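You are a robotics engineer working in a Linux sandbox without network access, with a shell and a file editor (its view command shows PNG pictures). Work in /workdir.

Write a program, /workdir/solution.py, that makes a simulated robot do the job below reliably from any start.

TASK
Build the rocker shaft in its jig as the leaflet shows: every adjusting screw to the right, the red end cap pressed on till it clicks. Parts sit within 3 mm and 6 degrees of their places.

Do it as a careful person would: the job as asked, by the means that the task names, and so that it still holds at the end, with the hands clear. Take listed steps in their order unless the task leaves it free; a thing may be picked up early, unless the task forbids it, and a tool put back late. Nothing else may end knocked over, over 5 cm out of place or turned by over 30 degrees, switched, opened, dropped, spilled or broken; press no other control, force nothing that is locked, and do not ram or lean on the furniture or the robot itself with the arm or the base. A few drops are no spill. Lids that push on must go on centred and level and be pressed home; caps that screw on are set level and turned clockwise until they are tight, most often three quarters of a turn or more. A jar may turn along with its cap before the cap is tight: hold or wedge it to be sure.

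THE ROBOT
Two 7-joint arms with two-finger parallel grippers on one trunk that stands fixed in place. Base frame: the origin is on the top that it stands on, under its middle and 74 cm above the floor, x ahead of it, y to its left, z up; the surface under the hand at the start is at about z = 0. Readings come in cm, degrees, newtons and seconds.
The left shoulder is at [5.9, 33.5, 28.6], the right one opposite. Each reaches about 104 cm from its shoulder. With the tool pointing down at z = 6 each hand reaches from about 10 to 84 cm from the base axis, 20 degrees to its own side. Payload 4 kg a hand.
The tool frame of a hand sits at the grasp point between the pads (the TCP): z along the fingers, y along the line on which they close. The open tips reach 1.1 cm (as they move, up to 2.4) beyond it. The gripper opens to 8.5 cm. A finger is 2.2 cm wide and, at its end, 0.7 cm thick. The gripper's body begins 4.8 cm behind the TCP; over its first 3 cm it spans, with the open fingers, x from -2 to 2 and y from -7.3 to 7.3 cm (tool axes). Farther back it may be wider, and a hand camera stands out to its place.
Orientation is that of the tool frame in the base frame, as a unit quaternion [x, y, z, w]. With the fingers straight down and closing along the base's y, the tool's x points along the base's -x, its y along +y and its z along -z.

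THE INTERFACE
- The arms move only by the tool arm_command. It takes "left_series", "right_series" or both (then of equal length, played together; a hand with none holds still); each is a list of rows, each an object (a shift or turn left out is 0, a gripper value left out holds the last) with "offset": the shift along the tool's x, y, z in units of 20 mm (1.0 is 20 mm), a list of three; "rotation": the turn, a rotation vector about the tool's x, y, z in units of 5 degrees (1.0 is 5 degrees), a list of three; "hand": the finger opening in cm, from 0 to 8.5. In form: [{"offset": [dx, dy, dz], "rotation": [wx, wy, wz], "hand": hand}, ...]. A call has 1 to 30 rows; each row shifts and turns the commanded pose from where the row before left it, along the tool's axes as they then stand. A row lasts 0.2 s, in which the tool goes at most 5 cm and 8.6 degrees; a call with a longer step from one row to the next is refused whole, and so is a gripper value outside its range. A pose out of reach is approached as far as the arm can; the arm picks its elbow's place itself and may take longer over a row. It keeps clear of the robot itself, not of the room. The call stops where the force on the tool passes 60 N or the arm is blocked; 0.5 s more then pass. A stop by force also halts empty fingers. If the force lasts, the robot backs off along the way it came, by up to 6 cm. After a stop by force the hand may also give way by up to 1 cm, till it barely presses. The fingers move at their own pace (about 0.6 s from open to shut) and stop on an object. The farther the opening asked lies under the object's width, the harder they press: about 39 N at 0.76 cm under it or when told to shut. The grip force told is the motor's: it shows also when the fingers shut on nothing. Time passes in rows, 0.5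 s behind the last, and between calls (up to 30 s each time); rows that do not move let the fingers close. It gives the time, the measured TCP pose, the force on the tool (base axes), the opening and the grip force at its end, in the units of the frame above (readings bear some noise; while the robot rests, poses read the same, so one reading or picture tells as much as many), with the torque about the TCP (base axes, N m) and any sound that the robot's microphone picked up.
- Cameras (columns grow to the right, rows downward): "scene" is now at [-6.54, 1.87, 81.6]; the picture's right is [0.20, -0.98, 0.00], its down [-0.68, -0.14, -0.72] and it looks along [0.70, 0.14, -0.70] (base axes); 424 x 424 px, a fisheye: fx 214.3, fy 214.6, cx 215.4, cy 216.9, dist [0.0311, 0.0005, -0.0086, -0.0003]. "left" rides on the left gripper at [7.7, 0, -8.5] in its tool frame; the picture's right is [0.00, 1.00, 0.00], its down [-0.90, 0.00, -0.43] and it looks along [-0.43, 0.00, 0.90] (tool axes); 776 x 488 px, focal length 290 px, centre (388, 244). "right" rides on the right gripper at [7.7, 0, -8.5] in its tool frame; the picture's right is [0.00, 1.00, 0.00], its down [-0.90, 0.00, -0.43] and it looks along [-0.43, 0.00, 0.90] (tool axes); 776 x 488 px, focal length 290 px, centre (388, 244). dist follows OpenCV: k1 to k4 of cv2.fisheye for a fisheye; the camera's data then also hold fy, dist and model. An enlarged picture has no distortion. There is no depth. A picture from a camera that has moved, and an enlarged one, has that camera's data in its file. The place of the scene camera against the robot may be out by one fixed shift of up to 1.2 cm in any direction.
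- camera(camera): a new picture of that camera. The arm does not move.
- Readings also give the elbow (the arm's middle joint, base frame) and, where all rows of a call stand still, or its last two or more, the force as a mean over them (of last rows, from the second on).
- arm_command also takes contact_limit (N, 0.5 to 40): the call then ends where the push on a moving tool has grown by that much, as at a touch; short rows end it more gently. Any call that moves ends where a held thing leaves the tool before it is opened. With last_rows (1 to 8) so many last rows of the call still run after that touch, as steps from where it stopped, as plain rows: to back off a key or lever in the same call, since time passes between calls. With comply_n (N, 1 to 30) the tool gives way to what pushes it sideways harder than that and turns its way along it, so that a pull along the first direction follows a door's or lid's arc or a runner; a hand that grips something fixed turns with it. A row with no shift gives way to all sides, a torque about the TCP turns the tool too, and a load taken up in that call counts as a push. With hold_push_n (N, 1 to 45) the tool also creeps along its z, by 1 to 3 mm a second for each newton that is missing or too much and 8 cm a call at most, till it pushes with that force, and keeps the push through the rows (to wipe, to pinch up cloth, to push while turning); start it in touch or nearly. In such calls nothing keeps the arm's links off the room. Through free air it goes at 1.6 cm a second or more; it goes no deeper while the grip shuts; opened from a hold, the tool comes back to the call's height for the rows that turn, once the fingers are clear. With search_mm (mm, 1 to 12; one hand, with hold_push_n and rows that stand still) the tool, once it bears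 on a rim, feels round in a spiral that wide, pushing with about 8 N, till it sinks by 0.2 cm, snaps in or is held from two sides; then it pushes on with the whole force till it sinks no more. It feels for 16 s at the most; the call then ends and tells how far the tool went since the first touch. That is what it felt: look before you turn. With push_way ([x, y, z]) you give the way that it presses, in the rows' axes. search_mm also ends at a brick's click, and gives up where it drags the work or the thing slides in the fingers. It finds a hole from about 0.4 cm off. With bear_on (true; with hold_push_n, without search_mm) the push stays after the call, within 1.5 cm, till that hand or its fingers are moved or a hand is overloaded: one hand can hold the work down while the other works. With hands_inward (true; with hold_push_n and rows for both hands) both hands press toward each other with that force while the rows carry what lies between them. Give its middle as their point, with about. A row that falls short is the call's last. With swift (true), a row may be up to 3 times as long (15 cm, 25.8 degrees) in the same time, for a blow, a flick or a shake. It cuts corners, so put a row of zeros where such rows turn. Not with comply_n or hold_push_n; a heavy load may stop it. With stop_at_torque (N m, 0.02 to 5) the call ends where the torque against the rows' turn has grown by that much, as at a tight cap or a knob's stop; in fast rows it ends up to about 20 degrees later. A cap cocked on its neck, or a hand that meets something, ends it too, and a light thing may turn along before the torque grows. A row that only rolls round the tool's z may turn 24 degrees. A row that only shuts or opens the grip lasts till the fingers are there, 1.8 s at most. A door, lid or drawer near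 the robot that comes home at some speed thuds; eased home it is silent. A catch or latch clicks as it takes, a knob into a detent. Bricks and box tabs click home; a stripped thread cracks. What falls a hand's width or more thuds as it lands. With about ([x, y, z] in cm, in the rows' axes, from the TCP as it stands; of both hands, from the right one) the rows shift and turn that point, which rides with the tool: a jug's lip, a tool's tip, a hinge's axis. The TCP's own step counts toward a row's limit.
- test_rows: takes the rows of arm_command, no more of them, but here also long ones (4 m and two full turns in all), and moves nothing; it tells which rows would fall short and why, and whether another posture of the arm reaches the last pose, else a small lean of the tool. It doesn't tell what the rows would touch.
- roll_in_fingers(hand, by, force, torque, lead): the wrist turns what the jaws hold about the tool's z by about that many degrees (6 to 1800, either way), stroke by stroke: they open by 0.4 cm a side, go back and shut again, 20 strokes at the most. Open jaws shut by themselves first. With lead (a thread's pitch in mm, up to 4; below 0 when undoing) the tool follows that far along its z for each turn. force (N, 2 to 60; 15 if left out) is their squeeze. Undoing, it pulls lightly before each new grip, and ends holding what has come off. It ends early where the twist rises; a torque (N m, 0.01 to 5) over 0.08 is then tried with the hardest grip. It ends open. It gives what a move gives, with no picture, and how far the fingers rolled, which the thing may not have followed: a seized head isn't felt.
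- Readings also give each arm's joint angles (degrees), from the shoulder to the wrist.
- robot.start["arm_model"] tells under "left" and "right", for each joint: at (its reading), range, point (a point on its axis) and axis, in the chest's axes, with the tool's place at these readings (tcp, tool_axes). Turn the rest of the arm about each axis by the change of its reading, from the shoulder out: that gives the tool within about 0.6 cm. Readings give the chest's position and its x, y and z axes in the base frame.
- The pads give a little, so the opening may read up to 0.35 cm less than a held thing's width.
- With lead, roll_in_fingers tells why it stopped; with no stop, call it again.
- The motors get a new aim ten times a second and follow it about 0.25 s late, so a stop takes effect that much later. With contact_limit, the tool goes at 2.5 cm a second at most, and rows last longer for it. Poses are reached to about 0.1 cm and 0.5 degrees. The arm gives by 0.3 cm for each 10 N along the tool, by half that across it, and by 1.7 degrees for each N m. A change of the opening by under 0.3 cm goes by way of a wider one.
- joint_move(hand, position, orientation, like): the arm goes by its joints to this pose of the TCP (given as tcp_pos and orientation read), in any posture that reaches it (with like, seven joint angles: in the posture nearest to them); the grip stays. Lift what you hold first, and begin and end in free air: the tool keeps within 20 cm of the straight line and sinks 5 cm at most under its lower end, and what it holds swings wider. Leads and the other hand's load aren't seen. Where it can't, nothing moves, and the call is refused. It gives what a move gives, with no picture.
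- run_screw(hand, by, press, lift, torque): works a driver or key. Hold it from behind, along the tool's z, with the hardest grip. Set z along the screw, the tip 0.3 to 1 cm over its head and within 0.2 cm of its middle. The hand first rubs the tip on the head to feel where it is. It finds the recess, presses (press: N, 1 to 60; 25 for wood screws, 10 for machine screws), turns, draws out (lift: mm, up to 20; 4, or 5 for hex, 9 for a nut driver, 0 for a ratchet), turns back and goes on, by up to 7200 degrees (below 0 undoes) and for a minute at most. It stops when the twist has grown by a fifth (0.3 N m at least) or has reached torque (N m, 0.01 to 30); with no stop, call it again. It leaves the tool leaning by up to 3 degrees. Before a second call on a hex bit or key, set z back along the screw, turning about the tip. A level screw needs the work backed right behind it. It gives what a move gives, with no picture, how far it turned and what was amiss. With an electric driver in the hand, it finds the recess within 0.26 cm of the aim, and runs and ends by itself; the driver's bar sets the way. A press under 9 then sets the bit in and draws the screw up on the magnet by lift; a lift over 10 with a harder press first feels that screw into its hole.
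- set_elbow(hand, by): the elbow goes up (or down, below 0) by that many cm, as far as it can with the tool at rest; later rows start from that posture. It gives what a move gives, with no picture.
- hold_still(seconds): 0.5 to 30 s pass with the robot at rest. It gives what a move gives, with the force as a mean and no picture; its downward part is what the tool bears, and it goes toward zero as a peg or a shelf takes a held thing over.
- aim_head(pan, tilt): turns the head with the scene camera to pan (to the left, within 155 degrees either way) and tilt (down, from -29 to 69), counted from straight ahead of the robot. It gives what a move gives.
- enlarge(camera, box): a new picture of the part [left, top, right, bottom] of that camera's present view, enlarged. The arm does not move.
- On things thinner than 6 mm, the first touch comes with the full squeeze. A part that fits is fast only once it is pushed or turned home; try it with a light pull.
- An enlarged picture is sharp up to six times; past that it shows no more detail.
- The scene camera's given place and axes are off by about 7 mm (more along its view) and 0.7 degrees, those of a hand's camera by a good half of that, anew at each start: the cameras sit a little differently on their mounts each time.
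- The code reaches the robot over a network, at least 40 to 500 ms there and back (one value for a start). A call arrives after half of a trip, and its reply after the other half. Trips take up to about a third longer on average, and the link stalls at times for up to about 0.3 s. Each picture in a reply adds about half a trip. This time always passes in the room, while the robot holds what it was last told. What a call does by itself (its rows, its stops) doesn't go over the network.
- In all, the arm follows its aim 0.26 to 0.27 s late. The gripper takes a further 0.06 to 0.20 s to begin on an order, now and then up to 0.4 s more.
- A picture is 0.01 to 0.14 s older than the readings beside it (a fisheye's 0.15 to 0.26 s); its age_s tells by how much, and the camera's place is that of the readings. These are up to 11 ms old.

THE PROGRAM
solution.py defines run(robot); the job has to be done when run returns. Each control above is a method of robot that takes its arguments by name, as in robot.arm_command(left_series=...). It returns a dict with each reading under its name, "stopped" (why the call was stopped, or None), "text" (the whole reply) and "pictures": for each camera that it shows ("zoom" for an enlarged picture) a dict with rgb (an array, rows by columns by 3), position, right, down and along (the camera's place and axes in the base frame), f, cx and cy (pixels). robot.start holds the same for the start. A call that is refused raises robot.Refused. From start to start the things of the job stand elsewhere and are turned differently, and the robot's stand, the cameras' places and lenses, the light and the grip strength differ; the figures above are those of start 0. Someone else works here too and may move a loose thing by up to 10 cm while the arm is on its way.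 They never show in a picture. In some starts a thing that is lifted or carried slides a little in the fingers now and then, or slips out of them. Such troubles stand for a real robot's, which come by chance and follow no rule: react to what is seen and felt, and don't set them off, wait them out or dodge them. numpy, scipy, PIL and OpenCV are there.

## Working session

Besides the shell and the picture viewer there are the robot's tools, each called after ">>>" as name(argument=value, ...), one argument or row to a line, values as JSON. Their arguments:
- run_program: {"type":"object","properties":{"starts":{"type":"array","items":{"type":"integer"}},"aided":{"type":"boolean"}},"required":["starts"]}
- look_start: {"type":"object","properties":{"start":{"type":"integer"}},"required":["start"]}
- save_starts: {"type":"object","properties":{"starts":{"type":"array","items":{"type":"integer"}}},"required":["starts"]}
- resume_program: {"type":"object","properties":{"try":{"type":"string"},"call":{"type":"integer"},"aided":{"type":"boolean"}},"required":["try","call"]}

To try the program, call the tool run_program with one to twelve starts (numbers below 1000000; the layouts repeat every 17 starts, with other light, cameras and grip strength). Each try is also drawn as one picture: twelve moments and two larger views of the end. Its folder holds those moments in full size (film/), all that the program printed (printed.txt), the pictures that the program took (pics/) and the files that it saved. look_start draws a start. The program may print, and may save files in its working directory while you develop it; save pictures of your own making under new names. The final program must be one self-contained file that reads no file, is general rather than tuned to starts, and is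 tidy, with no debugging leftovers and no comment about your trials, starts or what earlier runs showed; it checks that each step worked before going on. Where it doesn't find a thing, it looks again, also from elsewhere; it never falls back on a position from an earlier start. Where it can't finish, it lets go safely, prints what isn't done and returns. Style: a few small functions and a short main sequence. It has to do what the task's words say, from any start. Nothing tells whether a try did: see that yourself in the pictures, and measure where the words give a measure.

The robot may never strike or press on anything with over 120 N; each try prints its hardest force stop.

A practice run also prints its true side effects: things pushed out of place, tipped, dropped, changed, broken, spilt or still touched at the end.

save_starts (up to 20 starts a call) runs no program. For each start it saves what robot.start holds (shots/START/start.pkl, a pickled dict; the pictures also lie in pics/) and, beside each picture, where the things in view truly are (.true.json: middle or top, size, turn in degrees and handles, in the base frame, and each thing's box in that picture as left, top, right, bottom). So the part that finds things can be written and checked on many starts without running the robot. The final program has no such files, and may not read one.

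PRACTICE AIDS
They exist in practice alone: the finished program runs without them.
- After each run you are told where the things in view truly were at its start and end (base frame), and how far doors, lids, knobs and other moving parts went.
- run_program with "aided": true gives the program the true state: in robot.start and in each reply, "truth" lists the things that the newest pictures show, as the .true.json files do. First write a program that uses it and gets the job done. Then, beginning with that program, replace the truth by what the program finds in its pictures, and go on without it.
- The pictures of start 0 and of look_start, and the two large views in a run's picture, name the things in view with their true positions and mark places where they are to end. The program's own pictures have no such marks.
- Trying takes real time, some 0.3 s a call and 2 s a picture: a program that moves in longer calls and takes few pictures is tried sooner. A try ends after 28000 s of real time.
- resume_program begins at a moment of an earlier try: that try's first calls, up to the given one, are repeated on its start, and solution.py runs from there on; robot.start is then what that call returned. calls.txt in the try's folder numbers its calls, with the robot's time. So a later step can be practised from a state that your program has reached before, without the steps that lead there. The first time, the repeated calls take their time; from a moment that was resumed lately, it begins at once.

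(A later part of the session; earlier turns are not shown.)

```bash
cd /workdir && wc -l src/*.py && cat src/a_shapes.py src/b_see.py
```

```text
  218 src/a_shapes.py
  116 src/b_see.py
  180 src/c_find.py
  200 src/d_arm.py
  191 src/e_plan.py
  140 src/f_cell.py
  249 src/g_job.py
 1294 total
"""Builds the rocker shaft in its jig. Lengths are in cm, angles in degrees, poses are 4 x 4 matrices."""
from dataclasses import dataclass, replace
from functools import cache, cached_property
from itertools import product

import cv2
import numpy as np
from numpy.linalg import inv, norm
from scipy.spatial import ConvexHull
from scipy.spatial.transform import Rotation


# ---------------------------------------------------------------- poses and solids

def shift(x=0.0, y=0.0, z=0.0):
    pose = np.eye(4)
    pose[:3, 3] = x, y, z
    return pose


def twist(step):
    """The pose for three shifts and a rotation vector."""
    pose = shift(*step[:3])
    pose[:3, :3] = cv2.Rodrigues(np.radians(np.array(step[3:], float)))[0]
    return pose


def turn(x=0.0, y=0.0, z=0.0):
    return twist([0, 0, 0, x, y, z])


def apply(pose, points):
    return np.asarray(points) @ pose[..., :3, :3].swapaxes(-1, -2) + (pose[:3, 3] if pose.ndim == 2 else pose[:, None, :3, 3])


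def unit(vector):
    return vector / np.maximum(norm(vector, axis=-1, keepdims=True), 1e-9)


def spin(pose):
    """The rotation vector of a pose, or of each of many."""
    return Rotation.from_matrix(pose[..., :3, :3]).as_rotvec(degrees=True)


def between(a, b, share):
    """The pose that far along the straight way from a to b."""
    pose = a + (b - a) * share
    pose[..., :3, :3] = a[..., :3, :3] @ Rotation.from_rotvec(spin(inv(a) @ b) * share, degrees=True).as_matrix()
    return pose


def apart(a, b):
    """The distance and the angle between two poses."""
    return norm(a[..., :3, 3] - b[..., :3, 3], axis=-1), norm(spin(inv(a) @ b), axis=-1)


def wrapped(degrees):
    return (degrees + 180) % 360 - 180


def heading(vector):
    return np.degrees(np.arctan2(vector[1], vector[0]))


def lean(pose):
    """The angle between the z axis of a pose and straight up."""
    return np.degrees(np.arccos(np.clip(pose[..., 2, 2], -1, 1)))


def box(xs, ys, zs):
    return np.array(list(product(xs, ys, zs)), float)


def drum(radius, zs, x=0.0, y=0.0, sides=32):
    around = np.arange(sides) * 2 * np.pi / sides
    return np.array([(x + radius * np.cos(a), y + radius * np.sin(a), z) for z in zs for a in around])


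def slab(width, depth, zs, corner):
    """A plate with rounded corners."""
    return np.vstack([drum(corner, zs, x * (width / 2 - corner), y * (depth / 2 - corner), 16)
                      for x in (-1, 1) for y in (-1, 1)])


def rod(a, b, radius):
    a, b = np.asarray(a, float), np.asarray(b, float)
    ring = Rotation.align_vectors([b - a], [[0, 0, 1]])[0].apply(drum(radius, [0], sides=12))
    return np.vstack([a + ring, b + ring])


class Solid:
    """A union of convex pieces, each given as its colour and its corners. The robot gives it a berth that wide."""

    def __init__(self, *pieces, step=0.12, berth=0.0):
        self.colours = [colour for colour, _ in pieces]
        self.hulls = [ConvexHull(corners) for _, corners in pieces]
        self.corners = [hull.points[hull.vertices] for hull in self.hulls]
        self.planes = [np.unique(hull.equations.round(5), axis=0) for hull in self.hulls]
        self.points = np.vstack(self.corners)
        self.low, self.high = self.points.min(0), self.points.max(0)
        self.bounds = np.c_[np.vstack([np.eye(3), -np.eye(3)]), np.r_[-self.high, self.low]]
        self.step, self.berth = step, berth

    @cached_property
    def edges(self):
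        """Points along the edges, each with its direction, its two faces' normals and the length it stands for."""
        rows = []
        for index, hull in enumerate(self.hulls):
            others = [planes for i, planes in enumerate(self.planes) if i != index]
            for i, k in product(range(len(hull.simplices)), range(3)):
                j = hull.neighbors[i, k]
                normals = hull.equations[[i, j], :3]
                if j > i and normals[0] @ normals[1] < 0.99999:
                    a, b = hull.points[np.delete(hull.simplices[i], k)]
                    count = int(np.ceil(norm(b - a) / self.step))
                    for point in a + (b - a) * (np.arange(count)[:, None] + 0.5) / count:
                        if all((planes[:, :3] @ point + planes[:, 3]).max() > -1e-3 for planes in others):
                            rows.append([*point, *unit(b - a), *normals.ravel(), norm(b - a) / count])
        return np.array(rows)

    def hides(self, eye, points):
        """Which points lie behind this solid, seen from the eye."""
        def behind(planes, points):
            near = points @ planes[:, :3].T + planes[:, 3] + 0.004
            rate = planes[:, :3] @ eye + planes[:, 3] + 0.004 - near
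            cross = -near / np.where(np.abs(rate) < 1e-9, 1e-9, rate)
            return np.where(rate < 0, cross, 0).max(1, initial=0) < np.where(rate >= 0, cross, 1).min(1, initial=1)

        hidden = behind(self.bounds, points)
        if hidden.any():
            hidden[hidden] = np.any([behind(planes, points[hidden]) for planes in self.planes], axis=0)
        return hidden

    def distance(self, points, reach):
        """How far the points are from this solid and its berth at least. Beyond reach the figure is rough."""
        gap = np.maximum(self.low - points, points - self.high).max(-1)
        near = gap < reach + self.berth
        if near.any():
            close = points[near]
            gap[near] = np.maximum(gap[near], np.min([(close @ p[:, :3].T + p[:, 3]).max(1) for p in self.planes], axis=0))
        return gap - self.berth


# ---------------------------------------------------------------- the things of the job
# A part's origin is the middle of its bore, with z along it; x and y lie as in the jig when it is built in.
# The jig's origin is under its socket; x points to the screws' side and y to the guide bar.

def bore(*zs, radius=0.83):
    return [("any", drum(radius, (z - 0.002, z + 0.002))) for z in zs]


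def tube(colour, radius, half):
    return Solid((colour, drum(radius, (-half, half))), *bore(-half, half))


def rocker(colour, reach, hole):
    arm, along_y = (-0.42, 0.42), turn(x=-90)
    return Solid((colour, drum(1.3, (-0.7, 0.7))),
                 (colour, np.vstack([drum(1.2, arm), drum(0.6, arm, 2.7)])),
                 (colour, np.vstack([drum(1.2, arm), drum(0.45, arm, -reach, 0.2)])),
                 ("steel", drum(0.49, (-0.53, 0.53), -reach, 0.46)),
                 ("brass", apply(along_y, np.vstack([drum(0.34, (-1.7, 1.35), 2.7, sides=16), drum(0.18, (1.55,), 2.7, sides=16)]))),
                 ("brass", apply(along_y, drum(0.62, (-1.1, -0.6), 2.7, sides=6))),
                 *bore(-0.7, 0.7, radius=hole))


@dataclass(eq=False)
class Kind:
    name: str
    solid: Solid
    rests: tuple = (np.eye(4),)  # the poses in which it can lie, the upright one first
    height: float = 0.0
    grips: tuple = ()  # each is a point, the direction in which the fingers close and the width there
    round: bool = False
    reversible: bool = False
    patch: tuple = ()  # the colour and the size in pixels of the patch that gives it away, if not its first piece

    @property
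    def length(self):
        return (self.solid.high - self.solid.low).max()


def radial(width, *zs):
    return [((0, 0, z), turn(z=yaw)[:3, 0], width) for z in zs for yaw in range(0, 180, 15)]


def rocker_kind(name, colour, reach, hole):
    rests = [shift(z=0.8), shift(z=0.8) @ turn(x=180), shift(z=1.3) @ turn(x=90), shift(z=1.3) @ turn(x=-90)]
    grips = [((0, 0, 0), (0, 1, 0), 2.55), ((1.4 - reach / 2, 0.1, 0), (1, 0, 0), reach + 3.8)]
    return Kind(name, rocker(colour, reach, hole), rests, 1.6, grips)


SHAFT = Kind("shaft", Solid(("steel", drum(0.8, (-8.5, 7.58))), ("steel", drum(1.19, (-6.1, -5.78))),
                            ("steel", drum(0.6, (7.4, 8.47))), step=0.25),
             [shift(z=9.1), shift(z=1.1) @ turn(x=-91.7)], 17.2, radial(1.6, 4.8), round=True)
WASHER = Kind("washer", tube("copper", 1.39, 0.16), [shift(z=1.8), shift(z=0.2)], 0.4, radial(2.78, 0), round=True, reversible=True)
SPACER = Kind("spacer", tube("brass", 1.15, 1.04), [shift(z=1.1), shift(z=1.15) @ turn(x=90)], 2.2, radial(2.28, 0),
              round=True, reversible=True)
CAP = Kind("end cap", Solid(("red", drum(1.3, (-0.6, 0.6))), *bore(-0.6, radius=0.68)),
           [shift(z=0.7), shift(z=0.7) @ turn(x=180), shift(z=1.3) @ turn(x=90)], 1.4, radial(2.56, 0), round=True)
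INLET = rocker_kind("inlet rocker", "steel", 3.8, 0.83)
EXHAUST = rocker_kind("exhaust rocker", "black", 3.3, 0.9)
PEDESTAL = Kind("pedestal", Solid(("steel", np.vstack([drum(1.38, (-0.88, 0.88)), box((-1.9, 1.9), (2.2, 3.0), (-0.88, 0.88))])),
                                  *bore(-0.88, 0.88)),
                [shift(z=1.0), shift(z=3.0) @ turn(x=-90), shift(z=1.4) @ turn(y=90) @ turn(z=12.5)], 2.0,
                [((0, 2.3, 0), (1, 0, 0), 3.8), ((0, 0.8, 0), (0, 1, 0), 4.4)], reversible=True)
ORDER = [SHAFT, WASHER, INLET, PEDESTAL, EXHAUST, SPACER, INLET, PEDESTAL, EXHAUST, WASHER, CAP]

JIG = Kind("jig", Solid(("plate", slab(15.6, 12.4, (0, 0.98), 0.6)), ("blue", slab(4.8, 4.8, (0.98, 3.94), 0.4)),
                        ("blue", np.vstack([box((-1.48, 1.48), (3.07, 4.3), (0.98, 15.5)), box((-1.48, 1.48), (3.57, 4.3), (16.2,))])),
                        ("white", box((-4, 4), (-5.2, -4.0), (0.98, 0.99))), *bore(3.94), step=0.25), patch=("blue", 8))
SHAFT_HOLDER = Kind("shaft holder", Solid(("white", slab(8.4, 8.4, (0, 3.0), 0.5)), step=0.3), patch=("white", 14))
WASHER_HOLDER = Kind("washer holder", Solid(("steel", slab(9.2, 4.8, (0, 0.76), 0.4)),
                                            *[("any", drum(1.1, (0.76, 1.6), x)) for x in (-2.8, 2.8)], step=0.3), patch=("copper", 4))
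LEAFLET = Kind("leaflet", Solid(("white", np.vstack([box((-21, 21), (-9.6, 9.6), (0,)), box((-21, 21), (0,), (26.5,))])), berth=1.2))
WALL = Kind("wall", Solid(("white", box((-200, 200), (0, 100), (0, 200))), berth=2))
MAST = Solid(("black", drum(5.2, (0, 4.2), sides=12)), ("black", box((-9.5, 7.2), (-2.6, 2.6), (3, 10.4))),
             ("black", drum(2.5, (9, 14.5), -7, sides=12)), ("black", rod((0, 0, 8), (-17.6, 0, 75), 2.5)), berth=0.6)


# ---------------------------------------------------------------- pictures

@dataclass
class View:
    """A pinhole picture and the pose of its camera."""
    rgb: np.ndarray
    pose: np.ndarray
    focal: float
    centre: tuple
    robot: tuple = ()

    @classmethod
    def of(cls, picture, robot=()):
        pose = shift(*picture["position"])
        pose[:3, :3] = Rotation.from_matrix(np.array([picture[k] for k in ("right", "down", "along")]).T).as_matrix()
        rgb = cv2.GaussianBlur(picture["rgb"].astype(np.float32), (0, 0), 0.8)
        return cls(rgb, pose, picture["f"], (picture["cx"], picture["cy"]), robot)

    def on(self, mount):
        return replace(self, pose=self.pose @ mount)

    def project(self, points):
        seen = apply(inv(self.pose), points)
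        return seen[..., :2] / np.maximum(seen[..., 2:], 1e-3) * self.focal + self.centre

    def inside(self, pixels, border=2):
        return ((pixels > border) & (pixels < np.array(self.rgb.shape[1::-1]) - 1 - border)).all(-1)

    def hidden(self, points, screens=()):
        """Which points lie behind one of the screens, or behind the robot as it stood for this picture."""
        hidden = np.zeros(len(points), bool)
        for solid, pose in [*screens, *self.robot]:
            hidden |= solid.hides(apply(inv(pose), self.pose[:3, 3]), apply(inv(pose), points))
        return hidden


def outline(view, solid, pose, screens):
    """The edge points of a solid that show in the view: place in the solid, weight, pixel, normal, pixels per cm."""
    edges = solid.edges
    eye = apply(inv(pose), view.pose[:3, 3])
    facing = np.einsum("nfk,nk->nf", edges[:, 6:12].reshape(-1, 2, 3), eye - edges[:, :3]) > 0
    sharp = np.einsum("nk,nk->n", edges[:, 6:9], edges[:, 9:12]) < 0.8
    edges = edges[(facing[:, 0] != facing[:, 1]) | (facing.all(1) & sharp)]
    points = apply(pose, edges[:, :3])
    shown = view.inside(view.project(points)) & ~view.hidden(points, [(solid, pose), *screens])
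    edges, points = edges[shown], points[shown]
    pixels = view.project(points)
    along = (view.project(apply(pose, edges[:, :3] + 0.01 * edges[:, 3:6])) - pixels) / 0.01
    scale = view.focal / apply(inv(view.pose), points)[:, 2]
    return edges[:, :3], edges[:, 12] * norm(along, axis=1) / scale, pixels, unit(along)[:, ::-1] * [1, -1], scale


def edge_offsets(view, pixels, normals, spread):
    """Across each edge point: the offset in pixels of the likeliest step in the picture, and how clear it is."""
    steps = np.linspace(-2.5, 2.5, 41)
    spread = np.maximum(spread, 1.2)[:, None]
    along = normals[:, None, ::-1] * [1, -1]
    where = (pixels[:, None] + (steps * spread)[..., None] * normals[:, None]).astype(np.float32)
    half = np.maximum(1.0, spread / 8)[..., None] * normals[:, None]

    def colour(offset):
        return sum(cv2.remap(view.rgb, (where + offset + k * along).astype(np.float32), None, cv2.INTER_LINEAR,
                             borderMode=cv2.BORDER_REPLICATE) for k in (-1.5, 0, 1.5)) / 3

    ahead, behind = colour(half), colour(-half)
    step = norm(ahead - behind, axis=-1)
    contrast = step / ((ahead + behind).mean(-1) / 2 + 25)
    peak = (step >= np.roll(step, 1, 1)) & (step >= np.roll(step, -1, 1))
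    merit = peak * contrast / (contrast + 0.12) * np.exp(-steps ** 2 / 2)
    best = merit[:, 1:-1].argmax(1) + 1
    row = np.arange(len(best))
    before, at, after = (step[row, best + k] for k in (-1, 0, 1))
    fine = np.clip((after - before) / (2 * np.maximum(2 * at - before - after, 1e-6)), -0.5, 0.5)
    return (steps[best] + fine * (steps[1] - steps[0])) * spread[:, 0], merit[row, best]


def agreement(views, solid, pose, screens=(), spread=0.04):
    """How well the solid's edges show in the views, from 0 to 1, and the length of edge by which that is judged."""
    met = total = 0.0
    for view in views:
        _, length, pixels, normals, scale = outline(view, solid, pose, screens)
        if len(pixels):
            met += edge_offsets(view, pixels, normals, spread * scale)[1] @ length
            total += length.sum()
    return met / max(total, 1e-6), total / len(views)


def fit(views, solid, pose, freedom, screens=(), pivot=np.eye(4), camera_freedom=(0,) * 6):
    """Moves the solid, and if allowed the camera on its mount, till its edges lie on those in the views.

    A freedom gives the likely size of each of the three shifts and three turns, in the axes of the pivot.
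    Returns the pose and the camera's correction."""
    sizes = np.array([*freedom, *camera_freedom], float)
    free = np.eye(12)[sizes > 0] * sizes
    guess = np.zeros(len(free))

    def placed(values):
        step = values @ free
        return pose @ pivot @ twist(step[:6]) @ inv(pivot), twist(step[6:])

    for spread in np.repeat((0.25, 0.15, 0.1, 0.06, 0.04, 0.03), 2):
        slopes, misses = [np.eye(len(free))], [-guess]
        place, mount = placed(guess)
        nudged = [placed(guess + 1e-3 * axis) for axis in np.eye(len(free))]
        for view in views:
            points, length, pixels, normals, scale = outline(view.on(mount), solid, place, screens)
            if len(points) > 10:
                offset, merit = edge_offsets(view, pixels, normals, spread * scale)
                weight = np.sqrt(merit * length / 0.3) / (spread * scale + 0.5)
                moved = [((view.on(m).project(apply(p, points)) - pixels) * normals).sum(1) / 1e-3 for p, m in nudged]
                slopes.append(np.transpose(moved) * weight[:, None])
                misses.append(offset * weight)
        guess = guess + np.linalg.lstsq(np.vstack(slopes), np.concatenate(misses), rcond=None)[0]
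    return placed(guess)
```

```bash
cd /workdir && cat src/c_find.py
```

```text
# ---------------------------------------------------------------- finding things on the bench

PIXELS_PER_CM = 5
COLOURS = {"steel": (-0.25, 0.53, 0), "white": (-0.23, 0.52, 0.35), "black": (-0.08, 0.4, -0.8), "any": (0, 0, 0),
           "brass": (0.2, -0.8, -0.1), "copper": (0.8, -0.1, 0), "red": (0.9, 0, -0.9), "plate": (-0.42, 0.22, 0.2),
           "blue": (-0.42, 0.68, -0.05), "navy": (-0.47, 0.68, -0.8)}


@dataclass(eq=False)
class Thing:
    kind: Kind
    pose: np.ndarray
    clarity: float = 1.0  # how well its edges show, from 0 to 1
    evidence: float = 0.0  # the same, summed along the edges and counted from what chance would give

    @classmethod
    def judged(cls, kind, pose, views, screens):
        clarity, length = agreement(views, kind.solid, pose, screens)
        return cls(kind, pose, clarity, (clarity - 0.25) * length)

    @classmethod
    def fitted(cls, kind, pose, views, screens=(), freedom=None, pivot=np.eye(4)):
        """The thing with its edges fitted to the views. Unless told otherwise, it only slides and turns on the bench."""
        level = abs(pose[2, 2]) > 0.999
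        freedom = freedom or ((0.5, 0.5, 0, 0, 0, 0 if kind.round else 8) if level else (0.3, 0.3, 0.3, 6, 6, 6))
        return cls.judged(kind, fit(views, kind.solid, pose, freedom, screens, pivot)[0], views, screens)

    @property
    def place(self):
        return self.pose[:3, 3]

    @property
    def middle(self):
        return apply(self.pose, (self.kind.solid.low + self.kind.solid.high) / 2)

    @property
    def body(self):
        return self.kind.solid, self.pose


def surest(things):
    return max(things, key=lambda thing: thing.evidence, default=None)


class Plan:
    """Views taken from one spot, redrawn as seen straight down, with each colour measured against the bench's."""

    def __init__(self, views, low, high):
        eye, scale = views[0].pose[:3, 3], 2 * PIXELS_PER_CM
        ys, xs = np.mgrid[high[1]:low[1]:-1 / scale, low[0]:high[0]:1 / scale]
        rgb = np.zeros((*xs.shape, 3), np.float32)
        for view in views:
            pixels = view.project(np.dstack([xs, ys, 0 * xs])).astype(np.float32)
            seen = view.inside(pixels)
            rgb[seen] = cv2.remap(view.rgb, pixels, None, cv2.INTER_LINEAR)[seen]
        centre = (eye[0] - low[0]) * scale, (high[1] - eye[1]) * scale
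        self.view = View(rgb, shift(*eye) @ turn(x=180), scale * eye[2], centre, views[0].robot)
        self.sharpest = views if len(views) == 1 else [self.view]
        self.features, self.bench = self.colour_features(cv2.pyrDown(rgb))

    @staticmethod
    def colour_features(rgb):
        """Per pixel: redness, blueness, lightness and their energy, all zero on the bench; and the bench's mask."""
        logs = np.log(rgb + 6)
        tint = np.dstack([logs[..., 0] - logs[..., 1], logs[..., 2] - logs[..., 1]])
        seen = rgb.sum(-1) > 0
        warmth = tint[..., 0] - tint[..., 1]
        bench = seen & (warmth >= np.percentile(warmth[seen], 70))
        for _ in range(4):
            bench = seen & (norm(tint - np.median(tint[bench], 0), axis=-1) < 0.055)
        tint -= np.median(tint[bench], 0)
        light = logs[..., 1] - np.median(logs[..., 1][bench])
        tint /= norm(tint, axis=-1, keepdims=True) + 0.11
        light = np.interp(light, (-1.2, -0.6, 0.05, 0.3), (-1, 0, 0, 0.6)) * (norm(tint, axis=-1) > 0.3)
        features = np.dstack([tint, light]) * seen[..., None]
        return np.dstack([features, (features ** 2).sum(-1)]).astype(np.float32), bench.astype(np.float32)

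    def pixel(self, points):
        return self.view.project(points) / 2

    def point(self, pixels, z=0.0):
        rays = np.append((2 * np.asarray(pixels) - self.view.centre) / self.view.focal, np.ones((len(pixels), 1)), axis=1)
        return apply(self.view.pose, rays * (self.view.pose[2, 3] - z))

    def spots(self, colour, size, screens):
        """The pixels on the bench at which a patch of this colour and about this size stands out, the clearest first."""
        like = np.exp(-((self.features[..., :3] - COLOURS[colour]) ** 2).sum(-1) / 0.2).astype(np.float32)
        peak = cv2.GaussianBlur(like, (0, 0), size) - 0.8 * cv2.GaussianBlur(like, (0, 0), 3 * size)
        on_bench = cv2.blur(self.bench, (101, 101)) > 0.15
        rows, columns = np.nonzero((peak == cv2.dilate(peak, np.ones((15, 15)))) & (peak > 0.08) & on_bench)
        spots = np.c_[columns, rows][np.argsort(-peak[rows, columns])]
        return spots[~self.view.hidden(self.point(spots, 2.0), screens)]

    def match(self, solid, pose, reach, by_outline=False):
        """Slides a drawing of the solid by up to reach: how well it matches at best, and its pose there."""
        rim = 12 if by_outline else 3
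        origin = np.floor(self.pixel(apply(pose, solid.points)).min(0)).astype(int) - rim
        outlines = [self.pixel(apply(pose, corners)) - origin for corners in solid.corners]
        drawing = np.zeros((*(np.vstack(outlines).max(0).astype(int)[::-1] + rim + 1), 4), np.float32)
        eye = apply(inv(pose), self.view.pose[:3, 3])
        for colour, corners, pixels in zip(solid.colours, solid.corners, outlines):
            if colour != "any" or corners[0, 2] * (eye[2] - corners[0, 2]) > 0:
                paint = (*(2.0 * np.array(COLOURS[colour])), -1e-6 if colour == "any" else -1)
                cv2.fillConvexPoly(drawing, cv2.convexHull((pixels * 16).astype(np.int32)), paint, shift=4)
        around = (cv2.erode(drawing[..., 3], np.ones((2 * rim + 1,) * 2)) < 0) & (drawing[..., 3] == 0)
        if by_outline:
            features, drawing = self.bench, (drawing[..., 3] + around) / around.sum()
        else:
            features, energy = self.features, (drawing[..., :3] ** 2).sum() / 4
            drawing[around, :3] -= COLOURS[solid.colours[0]]
            drawing /= energy
        margin = int(reach * PIXELS_PER_CM)
        window = cv2.warpAffine(features, np.float32([[1, 0, margin - origin[0]], [0, 1, margin - origin[1]]]),
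                                tuple(np.array(drawing.shape[1::-1]) + 2 * margin), flags=cv2.INTER_NEAREST)
        _, best, _, at = cv2.minMaxLoc(cv2.matchTemplate(window, drawing.astype(np.float32), cv2.TM_CCORR))
        here, there = self.point([origin, origin + at - margin], pose[2, 3])
        return best, shift(*(there - here)) @ pose

    def best_match(self, solid, poses, reach, by_outline=False):
        return max((self.match(solid, pose, reach, by_outline) for pose in poses), key=lambda found: found[0])

    def find(self, kind, screens, rests=None, spots=None):
        """Whatever could be a thing of this kind, in any of the ways in which it can lie."""
        if spots is None:
            spots = self.spots(*(kind.patch or (kind.solid.colours[0], 4)), screens)[:10]
        found, tried = [], []
        for spot, rest in product(spots, rests or kind.rests):
            middle = Thing(kind, rest).middle
            x, y, _ = self.point([spot], middle[2])[0]
            yaws = [0] if kind.round and abs(rest[2, 2]) > 0.9 else range(0, 360, 15)
            poses = [shift(x, y) @ turn(z=yaw) @ shift(*-middle[:2]) @ rest for yaw in yaws]
            match, pose = self.best_match(kind.solid, poses, 1.5 + kind.length / 4)
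            if match > 0.2 and not any(np.allclose(pose, other, atol=0.2) for other in tried):
                tried.append(pose)
                thing = Thing.fitted(kind, pose, self.sharpest, screens)
                likely = 1 if rest is kind.rests[0] else 0.85
                found.append(replace(thing, evidence=thing.evidence * min(match / 0.6, 1) * likely))
        return [thing for thing in found if thing.clarity > 0.33 and thing.evidence > 0.7]

    def overlap(self, a, b):
        """The share of the smaller thing's outline that lies within the other's."""
        shapes = [cv2.convexHull(self.pixel(apply(t.pose, t.kind.solid.points)).astype(np.float32)) for t in (a, b)]
        return cv2.intersectConvexConvex(*shapes)[0] / min(map(cv2.contourArea, shapes))

    def find_parts(self, wanted, screens):
        """The surest things of the wanted kinds. Other ways to lie are tried where a part isn't found upright."""
        wanted, kept = list(wanted), []
        for upright in True, False:
            hiding = screens + [thing.body for thing in kept]
            found = [thing for kind in dict.fromkeys(wanted) for thing in self.find(kind, hiding, kind.rests[:1] if upright else None)]
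            for thing in sorted(found, key=lambda thing: -thing.evidence):
                sure = thing.evidence > 0.1 * agreement([self.view], *thing.body, hiding)[1] or not upright
                if thing.kind in wanted and sure and all(self.overlap(thing, other) < 0.3 for other in kept):
                    kept.append(thing)
                    wanted.remove(thing.kind)
        return kept

    def find_leaflet(self, jig):
        pose = jig @ shift(y=25)
        for reach, spread in (60, 12), (8, 4), (3, 1.5):
            match, pose = self.best_match(LEAFLET.solid, [pose @ turn(z=k * spread) for k in range(-2, 3)], reach, by_outline=True)
        return Thing(LEAFLET, pose) if match > 0.12 else None

    def find_bin(self):
        """All the room that the dark blue bin could take up."""
        navy = (norm(self.features[..., :2] - COLOURS["navy"][:2], axis=-1) < 0.12) & (self.features[..., 2] < -0.4)
        outlines = cv2.findContours(navy.astype(np.uint8), cv2.RETR_EXTERNAL, cv2.CHAIN_APPROX_SIMPLE)[0]
        largest = max(outlines, key=cv2.contourArea, default=None)
        if largest is not None and cv2.contourArea(largest) > 800:
            corners = cv2.boxPoints(cv2.minAreaRect(largest))
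            return Thing(Kind("bin", Solid(("navy", np.vstack([self.point(corners, z) for z in (0, 8)])), berth=1)), np.eye(4))

    def find_wall(self, jig):
        """The wall behind the jig, which rises from the far edge of the bench."""
        rows, columns = np.nonzero(cv2.erode(self.bench, np.ones((7, 7))))
        points = apply(inv(jig), self.point(np.c_[columns, rows]))
        depths = np.histogram(points[np.abs(points[:, 0]) < 45, 1], np.arange(100))[0]
        return Thing(WALL, jig @ shift(y=max(30, np.flatnonzero(depths > 100).max() + 1)))
```

```bash
cd /workdir && cat src/d_arm.py src/e_plan.py
```

```text
# ---------------------------------------------------------------- the arms

class Setback(Exception):
    """A step didn't go as meant; the hand is free again or can be opened, and the step may be tried anew."""


def tip_reach(width):
    """How far the fingertips stand beyond the TCP at this opening."""
    return 2.4 - 5.7 * (1 - np.sqrt(1 - (width / 11.4 - 0.105) ** 2))


@cache
def gripper(width):
    """The hand with its camera, in the tool's frame."""
    tip, pad, pieces = tip_reach(width), width / 2, []
    for side in np.array([1, -1]):
        pieces += [box((-1.1, 1.1), (side * pad, side * (pad + 0.7)), (tip, tip - 3.75)),
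                   box((-0.8, 0.8), (side * (pad + 0.7), side * (pad + 1.4)), (tip - 0.8, tip - 4)),
                   np.vstack([box((-1.5, 1.5), (side * (pad + 0.4), side * (pad + 2)), (tip - 4,)),
                              box((-1.5, 1.5), (side * (pad + 3),), (tip - 4.4,)),
                              box((-1.95, 1.95), (side * 1.5, side * (6.2 + width / 8)), (-7, -8.5))])]
    pieces += [box((-2, 0), (-1.5, 1.5), (-4.8, -8)), box((0, 2), (-1.5, 1.5), (-4.8, -8)), drum(4, (-8.5, -17), sides=8),
               box((-5.5, -3), (-1.7, 1.7), (-8.3, -12)), box((6.4, 9.8), (-1.3, 1.3), (-8, -14)), box((3.5, 8), (-4.5, 4.5), (-14, -16.5))]
    return Solid(*[("black", piece) for piece in pieces], step=1.3)


@cache
def skin(solid):
    """Points that cover a solid closely enough to test it for collisions."""
    coarse = Solid(*zip(solid.colours, solid.corners), step=1.3)
    points = np.vstack([coarse.points, coarse.edges[:, :3]])
    return points[np.unique((points / 0.6).round(), axis=0, return_index=True)[1]]


def clearance(poses, points, obstacles, reach=2.0):
    """For each pose, how far the points that ride with it stay from the obstacles, up to reach."""
    middle = (points.min(0) + points.max(0)) / 2
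    radius = norm(points - middle, axis=1).max() + reach
    middles = apply(poses, middle[None])[:, 0]
    gaps = np.full(len(poses), reach)
    for solid, place in obstacles:
        back = inv(place)
        near = solid.distance(apply(back, middles), radius) < radius
        if near.any():
            gaps[near] = np.minimum(gaps[near], solid.distance(apply(back @ poses[near], points), reach).min(1))
    return gaps


class Chain:
    """The joints of one arm. Every method works on many postures at once."""

    def __init__(self, model, chest):
        self.points, self.axes = np.add(model["point"], chest), unit(np.array(model["axis"]))
        self.zero, self.limits = np.array(model["at"]), np.array(model["range"], float)
        self.tool = shift(*np.add(model["tcp"], chest))
        self.tool[:3, :3] = Rotation.from_matrix(np.transpose(model["tool_axes"])).as_matrix()
        self.screws = np.zeros((7, 4, 4))
        self.screws[:, :3, :3] = np.cross(np.eye(3), self.axes[:, None])
        self.screws[:, :3, 3] = np.cross(self.points, self.axes)
        self.foot = self.points[0] * [1, 1, 0]
        self.column = Solid(("white", rod(self.foot, self.foot + [0, 0, 34], 5.5)), berth=1.5), np.eye(4)

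    def frames(self, joints):
        """The tool's pose, and a point and the axis of each joint."""
        carried, points, axes = np.tile(np.eye(4), (len(joints), 1, 1)), [], []
        for screw, point, axis, turned in zip(self.screws, self.points, self.axes, np.radians(joints - self.zero).T[..., None, None]):
            points.append(carried[:, :3, :3] @ point + carried[:, :3, 3])
            axes.append(carried[:, :3, :3] @ axis)
            carried = carried @ (np.eye(4) + np.sin(turned) * screw + (1 - np.cos(turned)) * (screw @ screw))
        return carried @ self.tool, np.stack(points, 1), np.stack(axes, 1)

    def follow(self, joints, goals, steps, free=(1,) * 7):
        """The postures in which the goals are reached with the least motion, as the arm itself does; NaN if they aren't."""
        joints = np.array(joints, float)
        lost = np.isnan(joints).any(1)
        joints[lost] = self.zero
        for _ in range(steps):
            tools, points, axes = self.frames(joints)
            miss = np.c_[(goals[:, :3, 3] - tools[:, :3, 3]) / 30, np.radians(spin(goals @ inv(tools)))]
            slopes = np.dstack([np.cross(axes, tools[:, None, :3, 3] - points) / 30, axes]) * np.array(free)[:, None]
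            step = (slopes @ np.linalg.solve(slopes.swapaxes(1, 2) @ slopes + 1e-3 * np.eye(6), miss[..., None]))[..., 0]
            joints += np.degrees(step / np.maximum(1, 2 * np.abs(step).max(1, keepdims=True)))
        joints[lost | (norm(miss, axis=1) > 0.03)] = np.nan
        return joints

    def solve(self, goals, swivel):
        """Postures with the elbow up, swung aside by so much."""
        joints = np.tile([0.0, 20, swivel, 90, 0, 70, 0], (len(goals), 1))
        joints[:, 0] = heading((apply(goals, [[0, 0, -31]])[:, 0] - self.foot).T) * self.axes[0, 2] + swivel
        tools, _, axes = self.frames(joints)
        joints[:, 6] = np.einsum("nk,nk->n", spin(goals @ inv(tools)), axes[:, 6])
        return wrapped(self.follow(joints, goals, 14, free=(1, 1, 0, 1, 1, 1, 1)))

    def strain(self, joints, obstacles):
        """A cost for postures near a joint's end, a singularity or an obstacle; infinite where they won't do."""
        spare = np.minimum(joints - self.limits[:, 0], self.limits[:, 1] - joints).min(1)
        spare = np.nan_to_num(np.min([spare, joints[:, 3] - 12, joints[:, 5] - 8], axis=0))
        tools, points, _ = self.frames(np.nan_to_num(joints))
        knots = points[:, 1], points[:, 3], points[:, 5], apply(tools, [[0, 0, -18]])[:, 0]
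        balls = np.stack([a + (b - a) * k for a, b in zip(knots, knots[1:]) for k in np.linspace(0.2, 1, 5)], 1)[:, 1:]
        gap = np.min([solid.distance(apply(inv(place), balls), 10).min(1) for solid, place in obstacles], axis=0) - 6
        gap = np.minimum(gap, self.column[0].distance(balls[:, 7:], 10).min(1) - 6)
        return np.where((spare > 3) & (gap > 0), np.maximum(0, 15 - spare) / 10 + np.maximum(0, 3 - gap) / 3, np.inf)

    def bodies(self, joints, width):
        """The arm in one posture, as solids."""
        (tool,), (points,), _ = self.frames(np.array([joints]))
        knots = points[1], points[3], points[5], apply(tool, [0, 0, -15])
        links = Solid(*[("white", rod(a - 4 * unit(b - a), b + 4 * unit(b - a), 5.2)) for a, b in zip(knots, knots[1:])], berth=3)
        hand = Solid(*zip(gripper(width).colours, gripper(width).corners), berth=4)
        return [(self.column[0], np.eye(4)), (links, np.eye(4)), (hand, tool)]


class Arm:
    def __init__(self, robot, side):
        self.robot, self.side = robot, side
        self.chain = Chain(robot.start["arm_model"][side], robot.start["chest position"])
        self.read(robot.start)
        camera = View.of(robot.start["pictures"][side])
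        self.camera = replace(camera, pose=inv(self.pose) @ camera.pose)
        self.mount = np.eye(4)  # how the camera really sits against its given place
        self.jig = None  # the jig's pose as this hand has measured it
        self.parking = self.joints

    def read(self, reply):
        self.pose = shift(*reply[f"{self.side}_tcp_pos"])
        self.pose[:3, :3] = Rotation.from_quat(reply[f"{self.side}_orientation"]).as_matrix()
        self.joints = np.array(reply[f"{self.side}_joint angles"], float)
        self.width = reply[f"{self.side}_width"]
        return reply

    def command(self, rows, **options):
        return self.read(self.robot.arm_command(**{f"{self.side}_series": rows}, **options))

    def rows(self, poses, pace, most_turn=8.0):
        rows = []
        for here, there in zip([self.pose, *poses], poses):
            step = inv(here) @ there
            count = int(np.ceil(max(norm(step[:3, 3]) / pace, norm(spin(step)) / most_turn, 1)))
            part = spin(step) / count
            rows += [{"offset": (step[:3, 3] @ turn(*part * k)[:3, :3] / count / 2).tolist(), "rotation": (part / 5).tolist()}
                     for k in range(count)]
        return rows

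    def move(self, *poses, pace=4.0, **options):
        """Goes straight from pose to pose, by so many cm a row, until something stops it."""
        rows = self.rows(poses, pace)
        for first in range(0, len(rows), 30):
            reply = self.command(rows[first:first + 30], **options)
            if reply["stopped"]:
                break
        return reply

    def go(self, *poses, pace=4.0):
        """Like move, but the last pose must be reached."""
        stopped = self.move(*poses, pace=pace)["stopped"]
        distance, angle = apart(self.pose, poses[-1])
        if stopped or distance > 2 or angle > 5:
            raise Setback(stopped or "the arm fell short")

    def settle(self, pose):
        for _ in range(3):
            distance, angle = apart(self.pose, pose)
            if distance > 0.04 or angle > 0.4:
                self.go(pose, pace=0.8)

    def can_follow(self, poses):
        reply = self.robot.test_rows(**{f"{self.side}_series": self.rows(poses, 100, 90)})
        return "fall short" not in reply["text"]

    def swing(self, joints):
        """Goes by the joints to this posture, in stages short enough to stay near the straight way."""
        start = self.joints
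        count = int(np.ceil((np.abs(joints - start) / [60, 60, 60, 60, 90, 60, 120]).max()))
        for k in range(1, count + 1):
            posture = start + (joints - start) * k / count
            pose = self.chain.frames(posture[None])[0][0]
            try:
                reply = self.read(self.robot.joint_move(hand=self.side, position=pose[:3, 3].tolist(), like=posture.tolist(),
                                                        orientation=Rotation.from_matrix(pose[:3, :3]).as_quat().tolist()))
            except self.robot.Refused as refusal:
                raise Setback(str(refusal))
            if reply["stopped"] or np.abs(self.joints - posture).max() > 25:
                raise Setback(reply["stopped"] or "the arm took another posture")

    def grip(self, width):
        return self.command([{"hand": float(np.clip(width, 0, 8.5))}])

    def look(self, point=None, size=0.0):
        """A picture from the hand, enlarged on a point so as to be about size cm high."""
        if point is None:
            picture = self.robot.camera(camera=self.side)["pictures"][self.side]
        else:
            seen, frame = apply(inv(self.pose), point), np.array(self.camera.rgb.shape[1::-1])
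            half = frame / 2 * np.clip(size * self.camera.focal / norm(seen - self.camera.pose[:3, 3]) / frame[1], 1 / 6, 1)
            middle = np.clip(self.camera.project(seen), half, frame - half)
            picture = self.robot.enlarge(camera=self.side, box=np.r_[middle - half, middle + half].tolist())["pictures"]["zoom"]
        return View.of(picture, [(gripper(round(self.width, 1)), self.pose)]).on(self.mount)


# ---------------------------------------------------------------- choosing how to move

BENCH = Solid(("white", box((-300, 300), (-300, 300), (-20, 0)))), np.eye(4)
LEANS = (0, -20, 20, -33, 33, -45, 45)
LOOK_BACK = shift(z=-10)  # from the grasp to where the hand looks at a part
OVER_STACK = 20.5  # a height at which a carried part passes over everything in the jig


@dataclass
class Grasp:
    thing: Thing
    tool: np.ndarray
    width: float
    cost: float = 0.0

    @property
    def opening(self):
        return min(8.5, round(self.width + 1.2, 1))

    @property
    def hold(self):
        """The part's pose in the tool's frame."""
        return inv(self.tool) @ self.thing.pose


@dataclass
class Goal:
    """Where a part is to go. It comes down from entry cm above and has to be led down to at least least cm above."""
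    pose: np.ndarray
    entry: float
    least: float = 0.0
    cost: float = 0.0


@dataclass
class Job:
    arm: Arm
    grasp: Grasp
    goal: Goal
    posture: np.ndarray  # of the arm where it looks at the part
    way: list  # the tool's poses from the lift to above the goal
    cost: float


def pointing_down(yaw, tilt=0.0):
    """The tool with its fingers closing along this heading, tilted about that line."""
    return turn(z=yaw - 90) @ turn(y=180 + tilt)


def lowest(solid, pose):
    return apply(pose, solid.points)[:, 2].min()


def grasps(thing):
    """The ways to take a thing, with the fingertips as low as what it lies on allows."""
    kind, found = thing.kind, []
    thin = kind.height < 1
    on_peg = thin and abs(thing.place[2] - WASHER.rests[0][2, 3]) < 0.2
    floor = 0.95 if on_peg else lowest(*thing.body) + (0.03 if thin else 0.15)
    for (point, direction, width), side, tilt in product(kind.grips, (1, -1), LEANS):
        across = side * thing.pose[:3, :3] @ direction
        if abs(across[2]) < (0.14 if kind.round else 0.45):
            tool, tip = pointing_down(heading(across), tilt), tip_reach(width)
            pad = -0.8 * np.sign(tool[2, 0]) * (thin and tilt != 0), 0, tip - min(kind.height / 2 + 0.15, 0.95)
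            tool[:3, 3] = apply(thing.pose, point) - apply(tool, pad)
            tool[2, 3] += max(0, floor - apply(tool, box((-1.1, 1.1), (0,), (tip,)))[:, 2].min())
            found.append(Grasp(thing, tool, width, abs(tilt) / 20 + 2 * abs(across[2])))
    return found


def crowding(tools, width, obstacles, need):
    """A cost for how near the hand comes to the obstacles at each pose; infinite if nearer than need."""
    gaps = clearance(tools, skin(gripper(round(width, 1))), obstacles)
    return np.where(gaps > need, np.maximum(0, need + 1 - gaps), np.inf)


def postures(arm, tools, obstacles):
    """For each pose of the tool the arm's best posture and its cost."""
    swivels = np.array([0, -30, 30, -60, 60])
    joints = np.stack([arm.chain.solve(tools, swivel) for swivel in swivels])
    costs = np.stack([arm.chain.strain(some, obstacles) for some in joints]) + np.abs(swivels)[:, None] / 60
    best = costs.argmin(0), np.arange(len(tools))
    return joints[best], costs[best]


def carrying_ways(grasp, goal):
    """Ways from the grasp to above the goal, each with a cost: low or high, straight or bent, rolling either way round."""
    solid, hold = grasp.thing.kind.solid, grasp.hold
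    start, end = grasp.tool, shift(z=goal.entry) @ goal.pose @ inv(hold)
    span = (end - start)[:2, 3]
    aside = unit(span[::-1] * [1, -1])
    brink = max(0.0, 1 - 12 / norm(span + 1e-6))
    low, entry = lowest(*grasp.thing.body) + 5, lowest(solid, end @ hold)
    roll = wrapped(heading(end[:3, 1]) - heading(start[:3, 1]))
    shapes = (low, 0, 0), (low, 11, 0.3), (low, -11, 0.3), (OVER_STACK, 0, 0.5), (OVER_STACK + 3, 15, 0.8), (OVER_STACK + 3, -15, 0.8)
    for (height, bend, cost), yaw in product(shapes, (roll, roll - 360 * np.sign(roll))):
        way = []
        for along, out, turned, level in [(0, 0, 0, height), (brink / 2, 1, 1 / 3, height), (brink, 1, 2 / 3, height),
                                          (0.25 + 0.75 * brink, 0.75, 1, max(height, entry)), (1, 0, 1, max(height, entry))]:
            tool = turn(z=yaw * turned) @ between(start, turn(z=-yaw) @ end, turned)
            tool[:2, 3] = start[:2, 3] + span * along + aside * bend * out
            tool[2, 3] += level - lowest(solid, tool @ hold)
            way.append(tool)
        yield [*way, end], cost + abs(yaw) / 180


def rehearse(arm, joints, ways, obstacles):
    """Follows many ways at once from these postures: the worst strain on each, and the tool's poses leg by leg."""
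    strain, legs = np.zeros(len(ways)), []
    for a, b in zip(ways.swapaxes(0, 1), ways.swapaxes(0, 1)[1:]):
        distance, angle = apart(a, b)
        count = int(np.ceil(max(distance.max() / 4, angle.max() / 20, 1)))
        legs.append(np.stack([between(a, b, k / count) for k in range(1, count + 1)], 1))
        path = [joints := arm.chain.follow(joints, tools, 3) for tools in legs[-1].swapaxes(0, 1)]
        strain = np.maximum(strain, arm.chain.strain(np.vstack(path), obstacles).reshape(count, -1).max(0))
    return strain, legs


def best_way(arm, options, obstacles):
    """Of options, each a grasp, a goal, a posture and a cost, the job that the arm can do best; or None."""
    jobs = [Job(arm, grasp, goal, posture, way, cost + more)
            for grasp, goal, posture, cost in options for way, more in carrying_ways(grasp, goal)]
    ways = np.array([[job.grasp.tool @ LOOK_BACK, job.grasp.tool, *job.way,
                      shift(z=job.goal.least - job.goal.entry) @ job.way[-1]] for job in jobs])
    strain, legs = rehearse(arm, np.array([job.posture for job in jobs]), ways, obstacles)
    best, costs = None, strain + [job.cost for job in jobs]
    for index in np.argsort(costs):
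        if costs[index] >= (best.cost if best else np.inf):
            break
        job, grasp = jobs[index], jobs[index].grasp
        lift, tools = legs[1][index], np.vstack([leg[index] for leg in legs[2:-1]])
        tools = np.vstack([tools, between(tools[:-1], tools[1:], 0.5)])
        load = clearance(tools @ grasp.hold, skin(grasp.thing.kind.solid), obstacles).min()
        cost = costs[index] + max(crowding(tools, grasp.width, obstacles, 0.6).max(), crowding(lift, grasp.width, obstacles, 0.1).max())
        if load > 0.8 and cost < (best.cost if best else np.inf):
            best = replace(job, cost=cost)
    return best


def plan_job(arm, choices, goals, obstacles, from_here=False):
    """The best way for one arm to take a thing with one of these grasps and bring it to one of its goals; or None."""
    obstacles, takes = [*obstacles, BENCH], []
    around = [*obstacles[:-1], arm.chain.column]
    for opening in {grasp.opening for grasp in choices}:
        some = [grasp for grasp in choices if grasp.opening == opening]
        tools = np.array([grasp.tool for grasp in some])
        costs = np.max([crowding(tools @ shift(z=-back), opening, around, 0.1 + back / 10) for back in (0, 2, 4, 7, 10)], axis=0)
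        joints, strain = postures(arm, tools, obstacles)
        if from_here:
            joints, strain = np.tile(arm.joints, (len(some), 1)), 0
        joints = arm.chain.follow(joints, tools @ LOOK_BACK, 6)
        costs += strain + np.where(clearance(tools, skin(gripper(opening)), [BENCH]) > 0, 0, np.inf)
        takes += [(grasp, posture, grasp.cost + cost) for grasp, posture, cost in zip(some, joints, costs) if cost < np.inf]
    pairs = [(grasp, goal, posture, cost + goal.cost, goal.pose @ inv(grasp.hold)) for grasp, posture, cost in takes for goal in goals]
    pairs = [(*pair, cost + (180 - lean(tool)) / 30 + apart(pair[0].tool, tool)[1] / 180, tool) for *pair, cost, tool in pairs
             if lean(tool) > 129 and abs(tool[2, 1]) < 0.5]
    pairs.sort(key=lambda pair: pair[3])
    for first in range(0, min(len(pairs), 900), 150):
        some = pairs[first:first + 150]
        costs = np.array([pair[3] for pair in some]) + postures(arm, np.array([pair[4] for pair in some]), obstacles)[1]
        for width in {grasp.width for grasp, *_ in some}:
            rows = [i for i, pair in enumerate(some) if pair[0].width == width]
            for share, most in (1, np.inf), (0.6, 1.5):
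                tools = np.array([shift(z=some[i][1].least * share) @ some[i][4] for i in rows])
                costs[rows] += np.minimum(most, crowding(tools, width + 0.5, around, 0.05))
        order = [i for i in np.argsort(costs) if costs[i] < np.inf]
        for group in order[:4], order[4:40:3]:
            job = group and best_way(arm, [(*some[i][:3], costs[i]) for i in group], obstacles)
            if job:
                return job


def plan_swing(arm, goal, obstacles):
    """Postures by which the empty hand gets to the goal posture without touching anything; or None."""
    def raised(joints, height):
        tool = arm.chain.frames(joints[None])[0]
        return arm.chain.follow(joints[None], shift(z=max(0, height - tool[0, 2, 3])) @ tool, 10)[0]

    here, obstacles = arm.joints, [*obstacles, BENCH]
    for vias in ([], [raised(goal, 28)], [raised(here, 32), raised(goal, 32)], [raised(here, 42), raised(goal, 42)],
                 [raised(here, 32), arm.parking, raised(goal, 32)], [arm.parking]):
        stops = np.array([here, *vias, goal])
        if np.isnan(stops).any():
            continue
        path = np.vstack([np.linspace(a, b, int(np.abs(b - a).max() / 2.5) + 2) for a, b in zip(stops, stops[1:])])
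        gaps = clearance(arm.chain.frames(path)[0], skin(gripper(round(arm.width, 1))), [*obstacles, arm.chain.column])
        fine = np.isfinite(arm.chain.strain(path, obstacles))
        if gaps.min() > min(1.8, gaps[0] - 0.1, gaps[-1] - 0.1) and fine[fine.argmax():].all() and fine[len(path) // 4]:
            return stops[1:]
```

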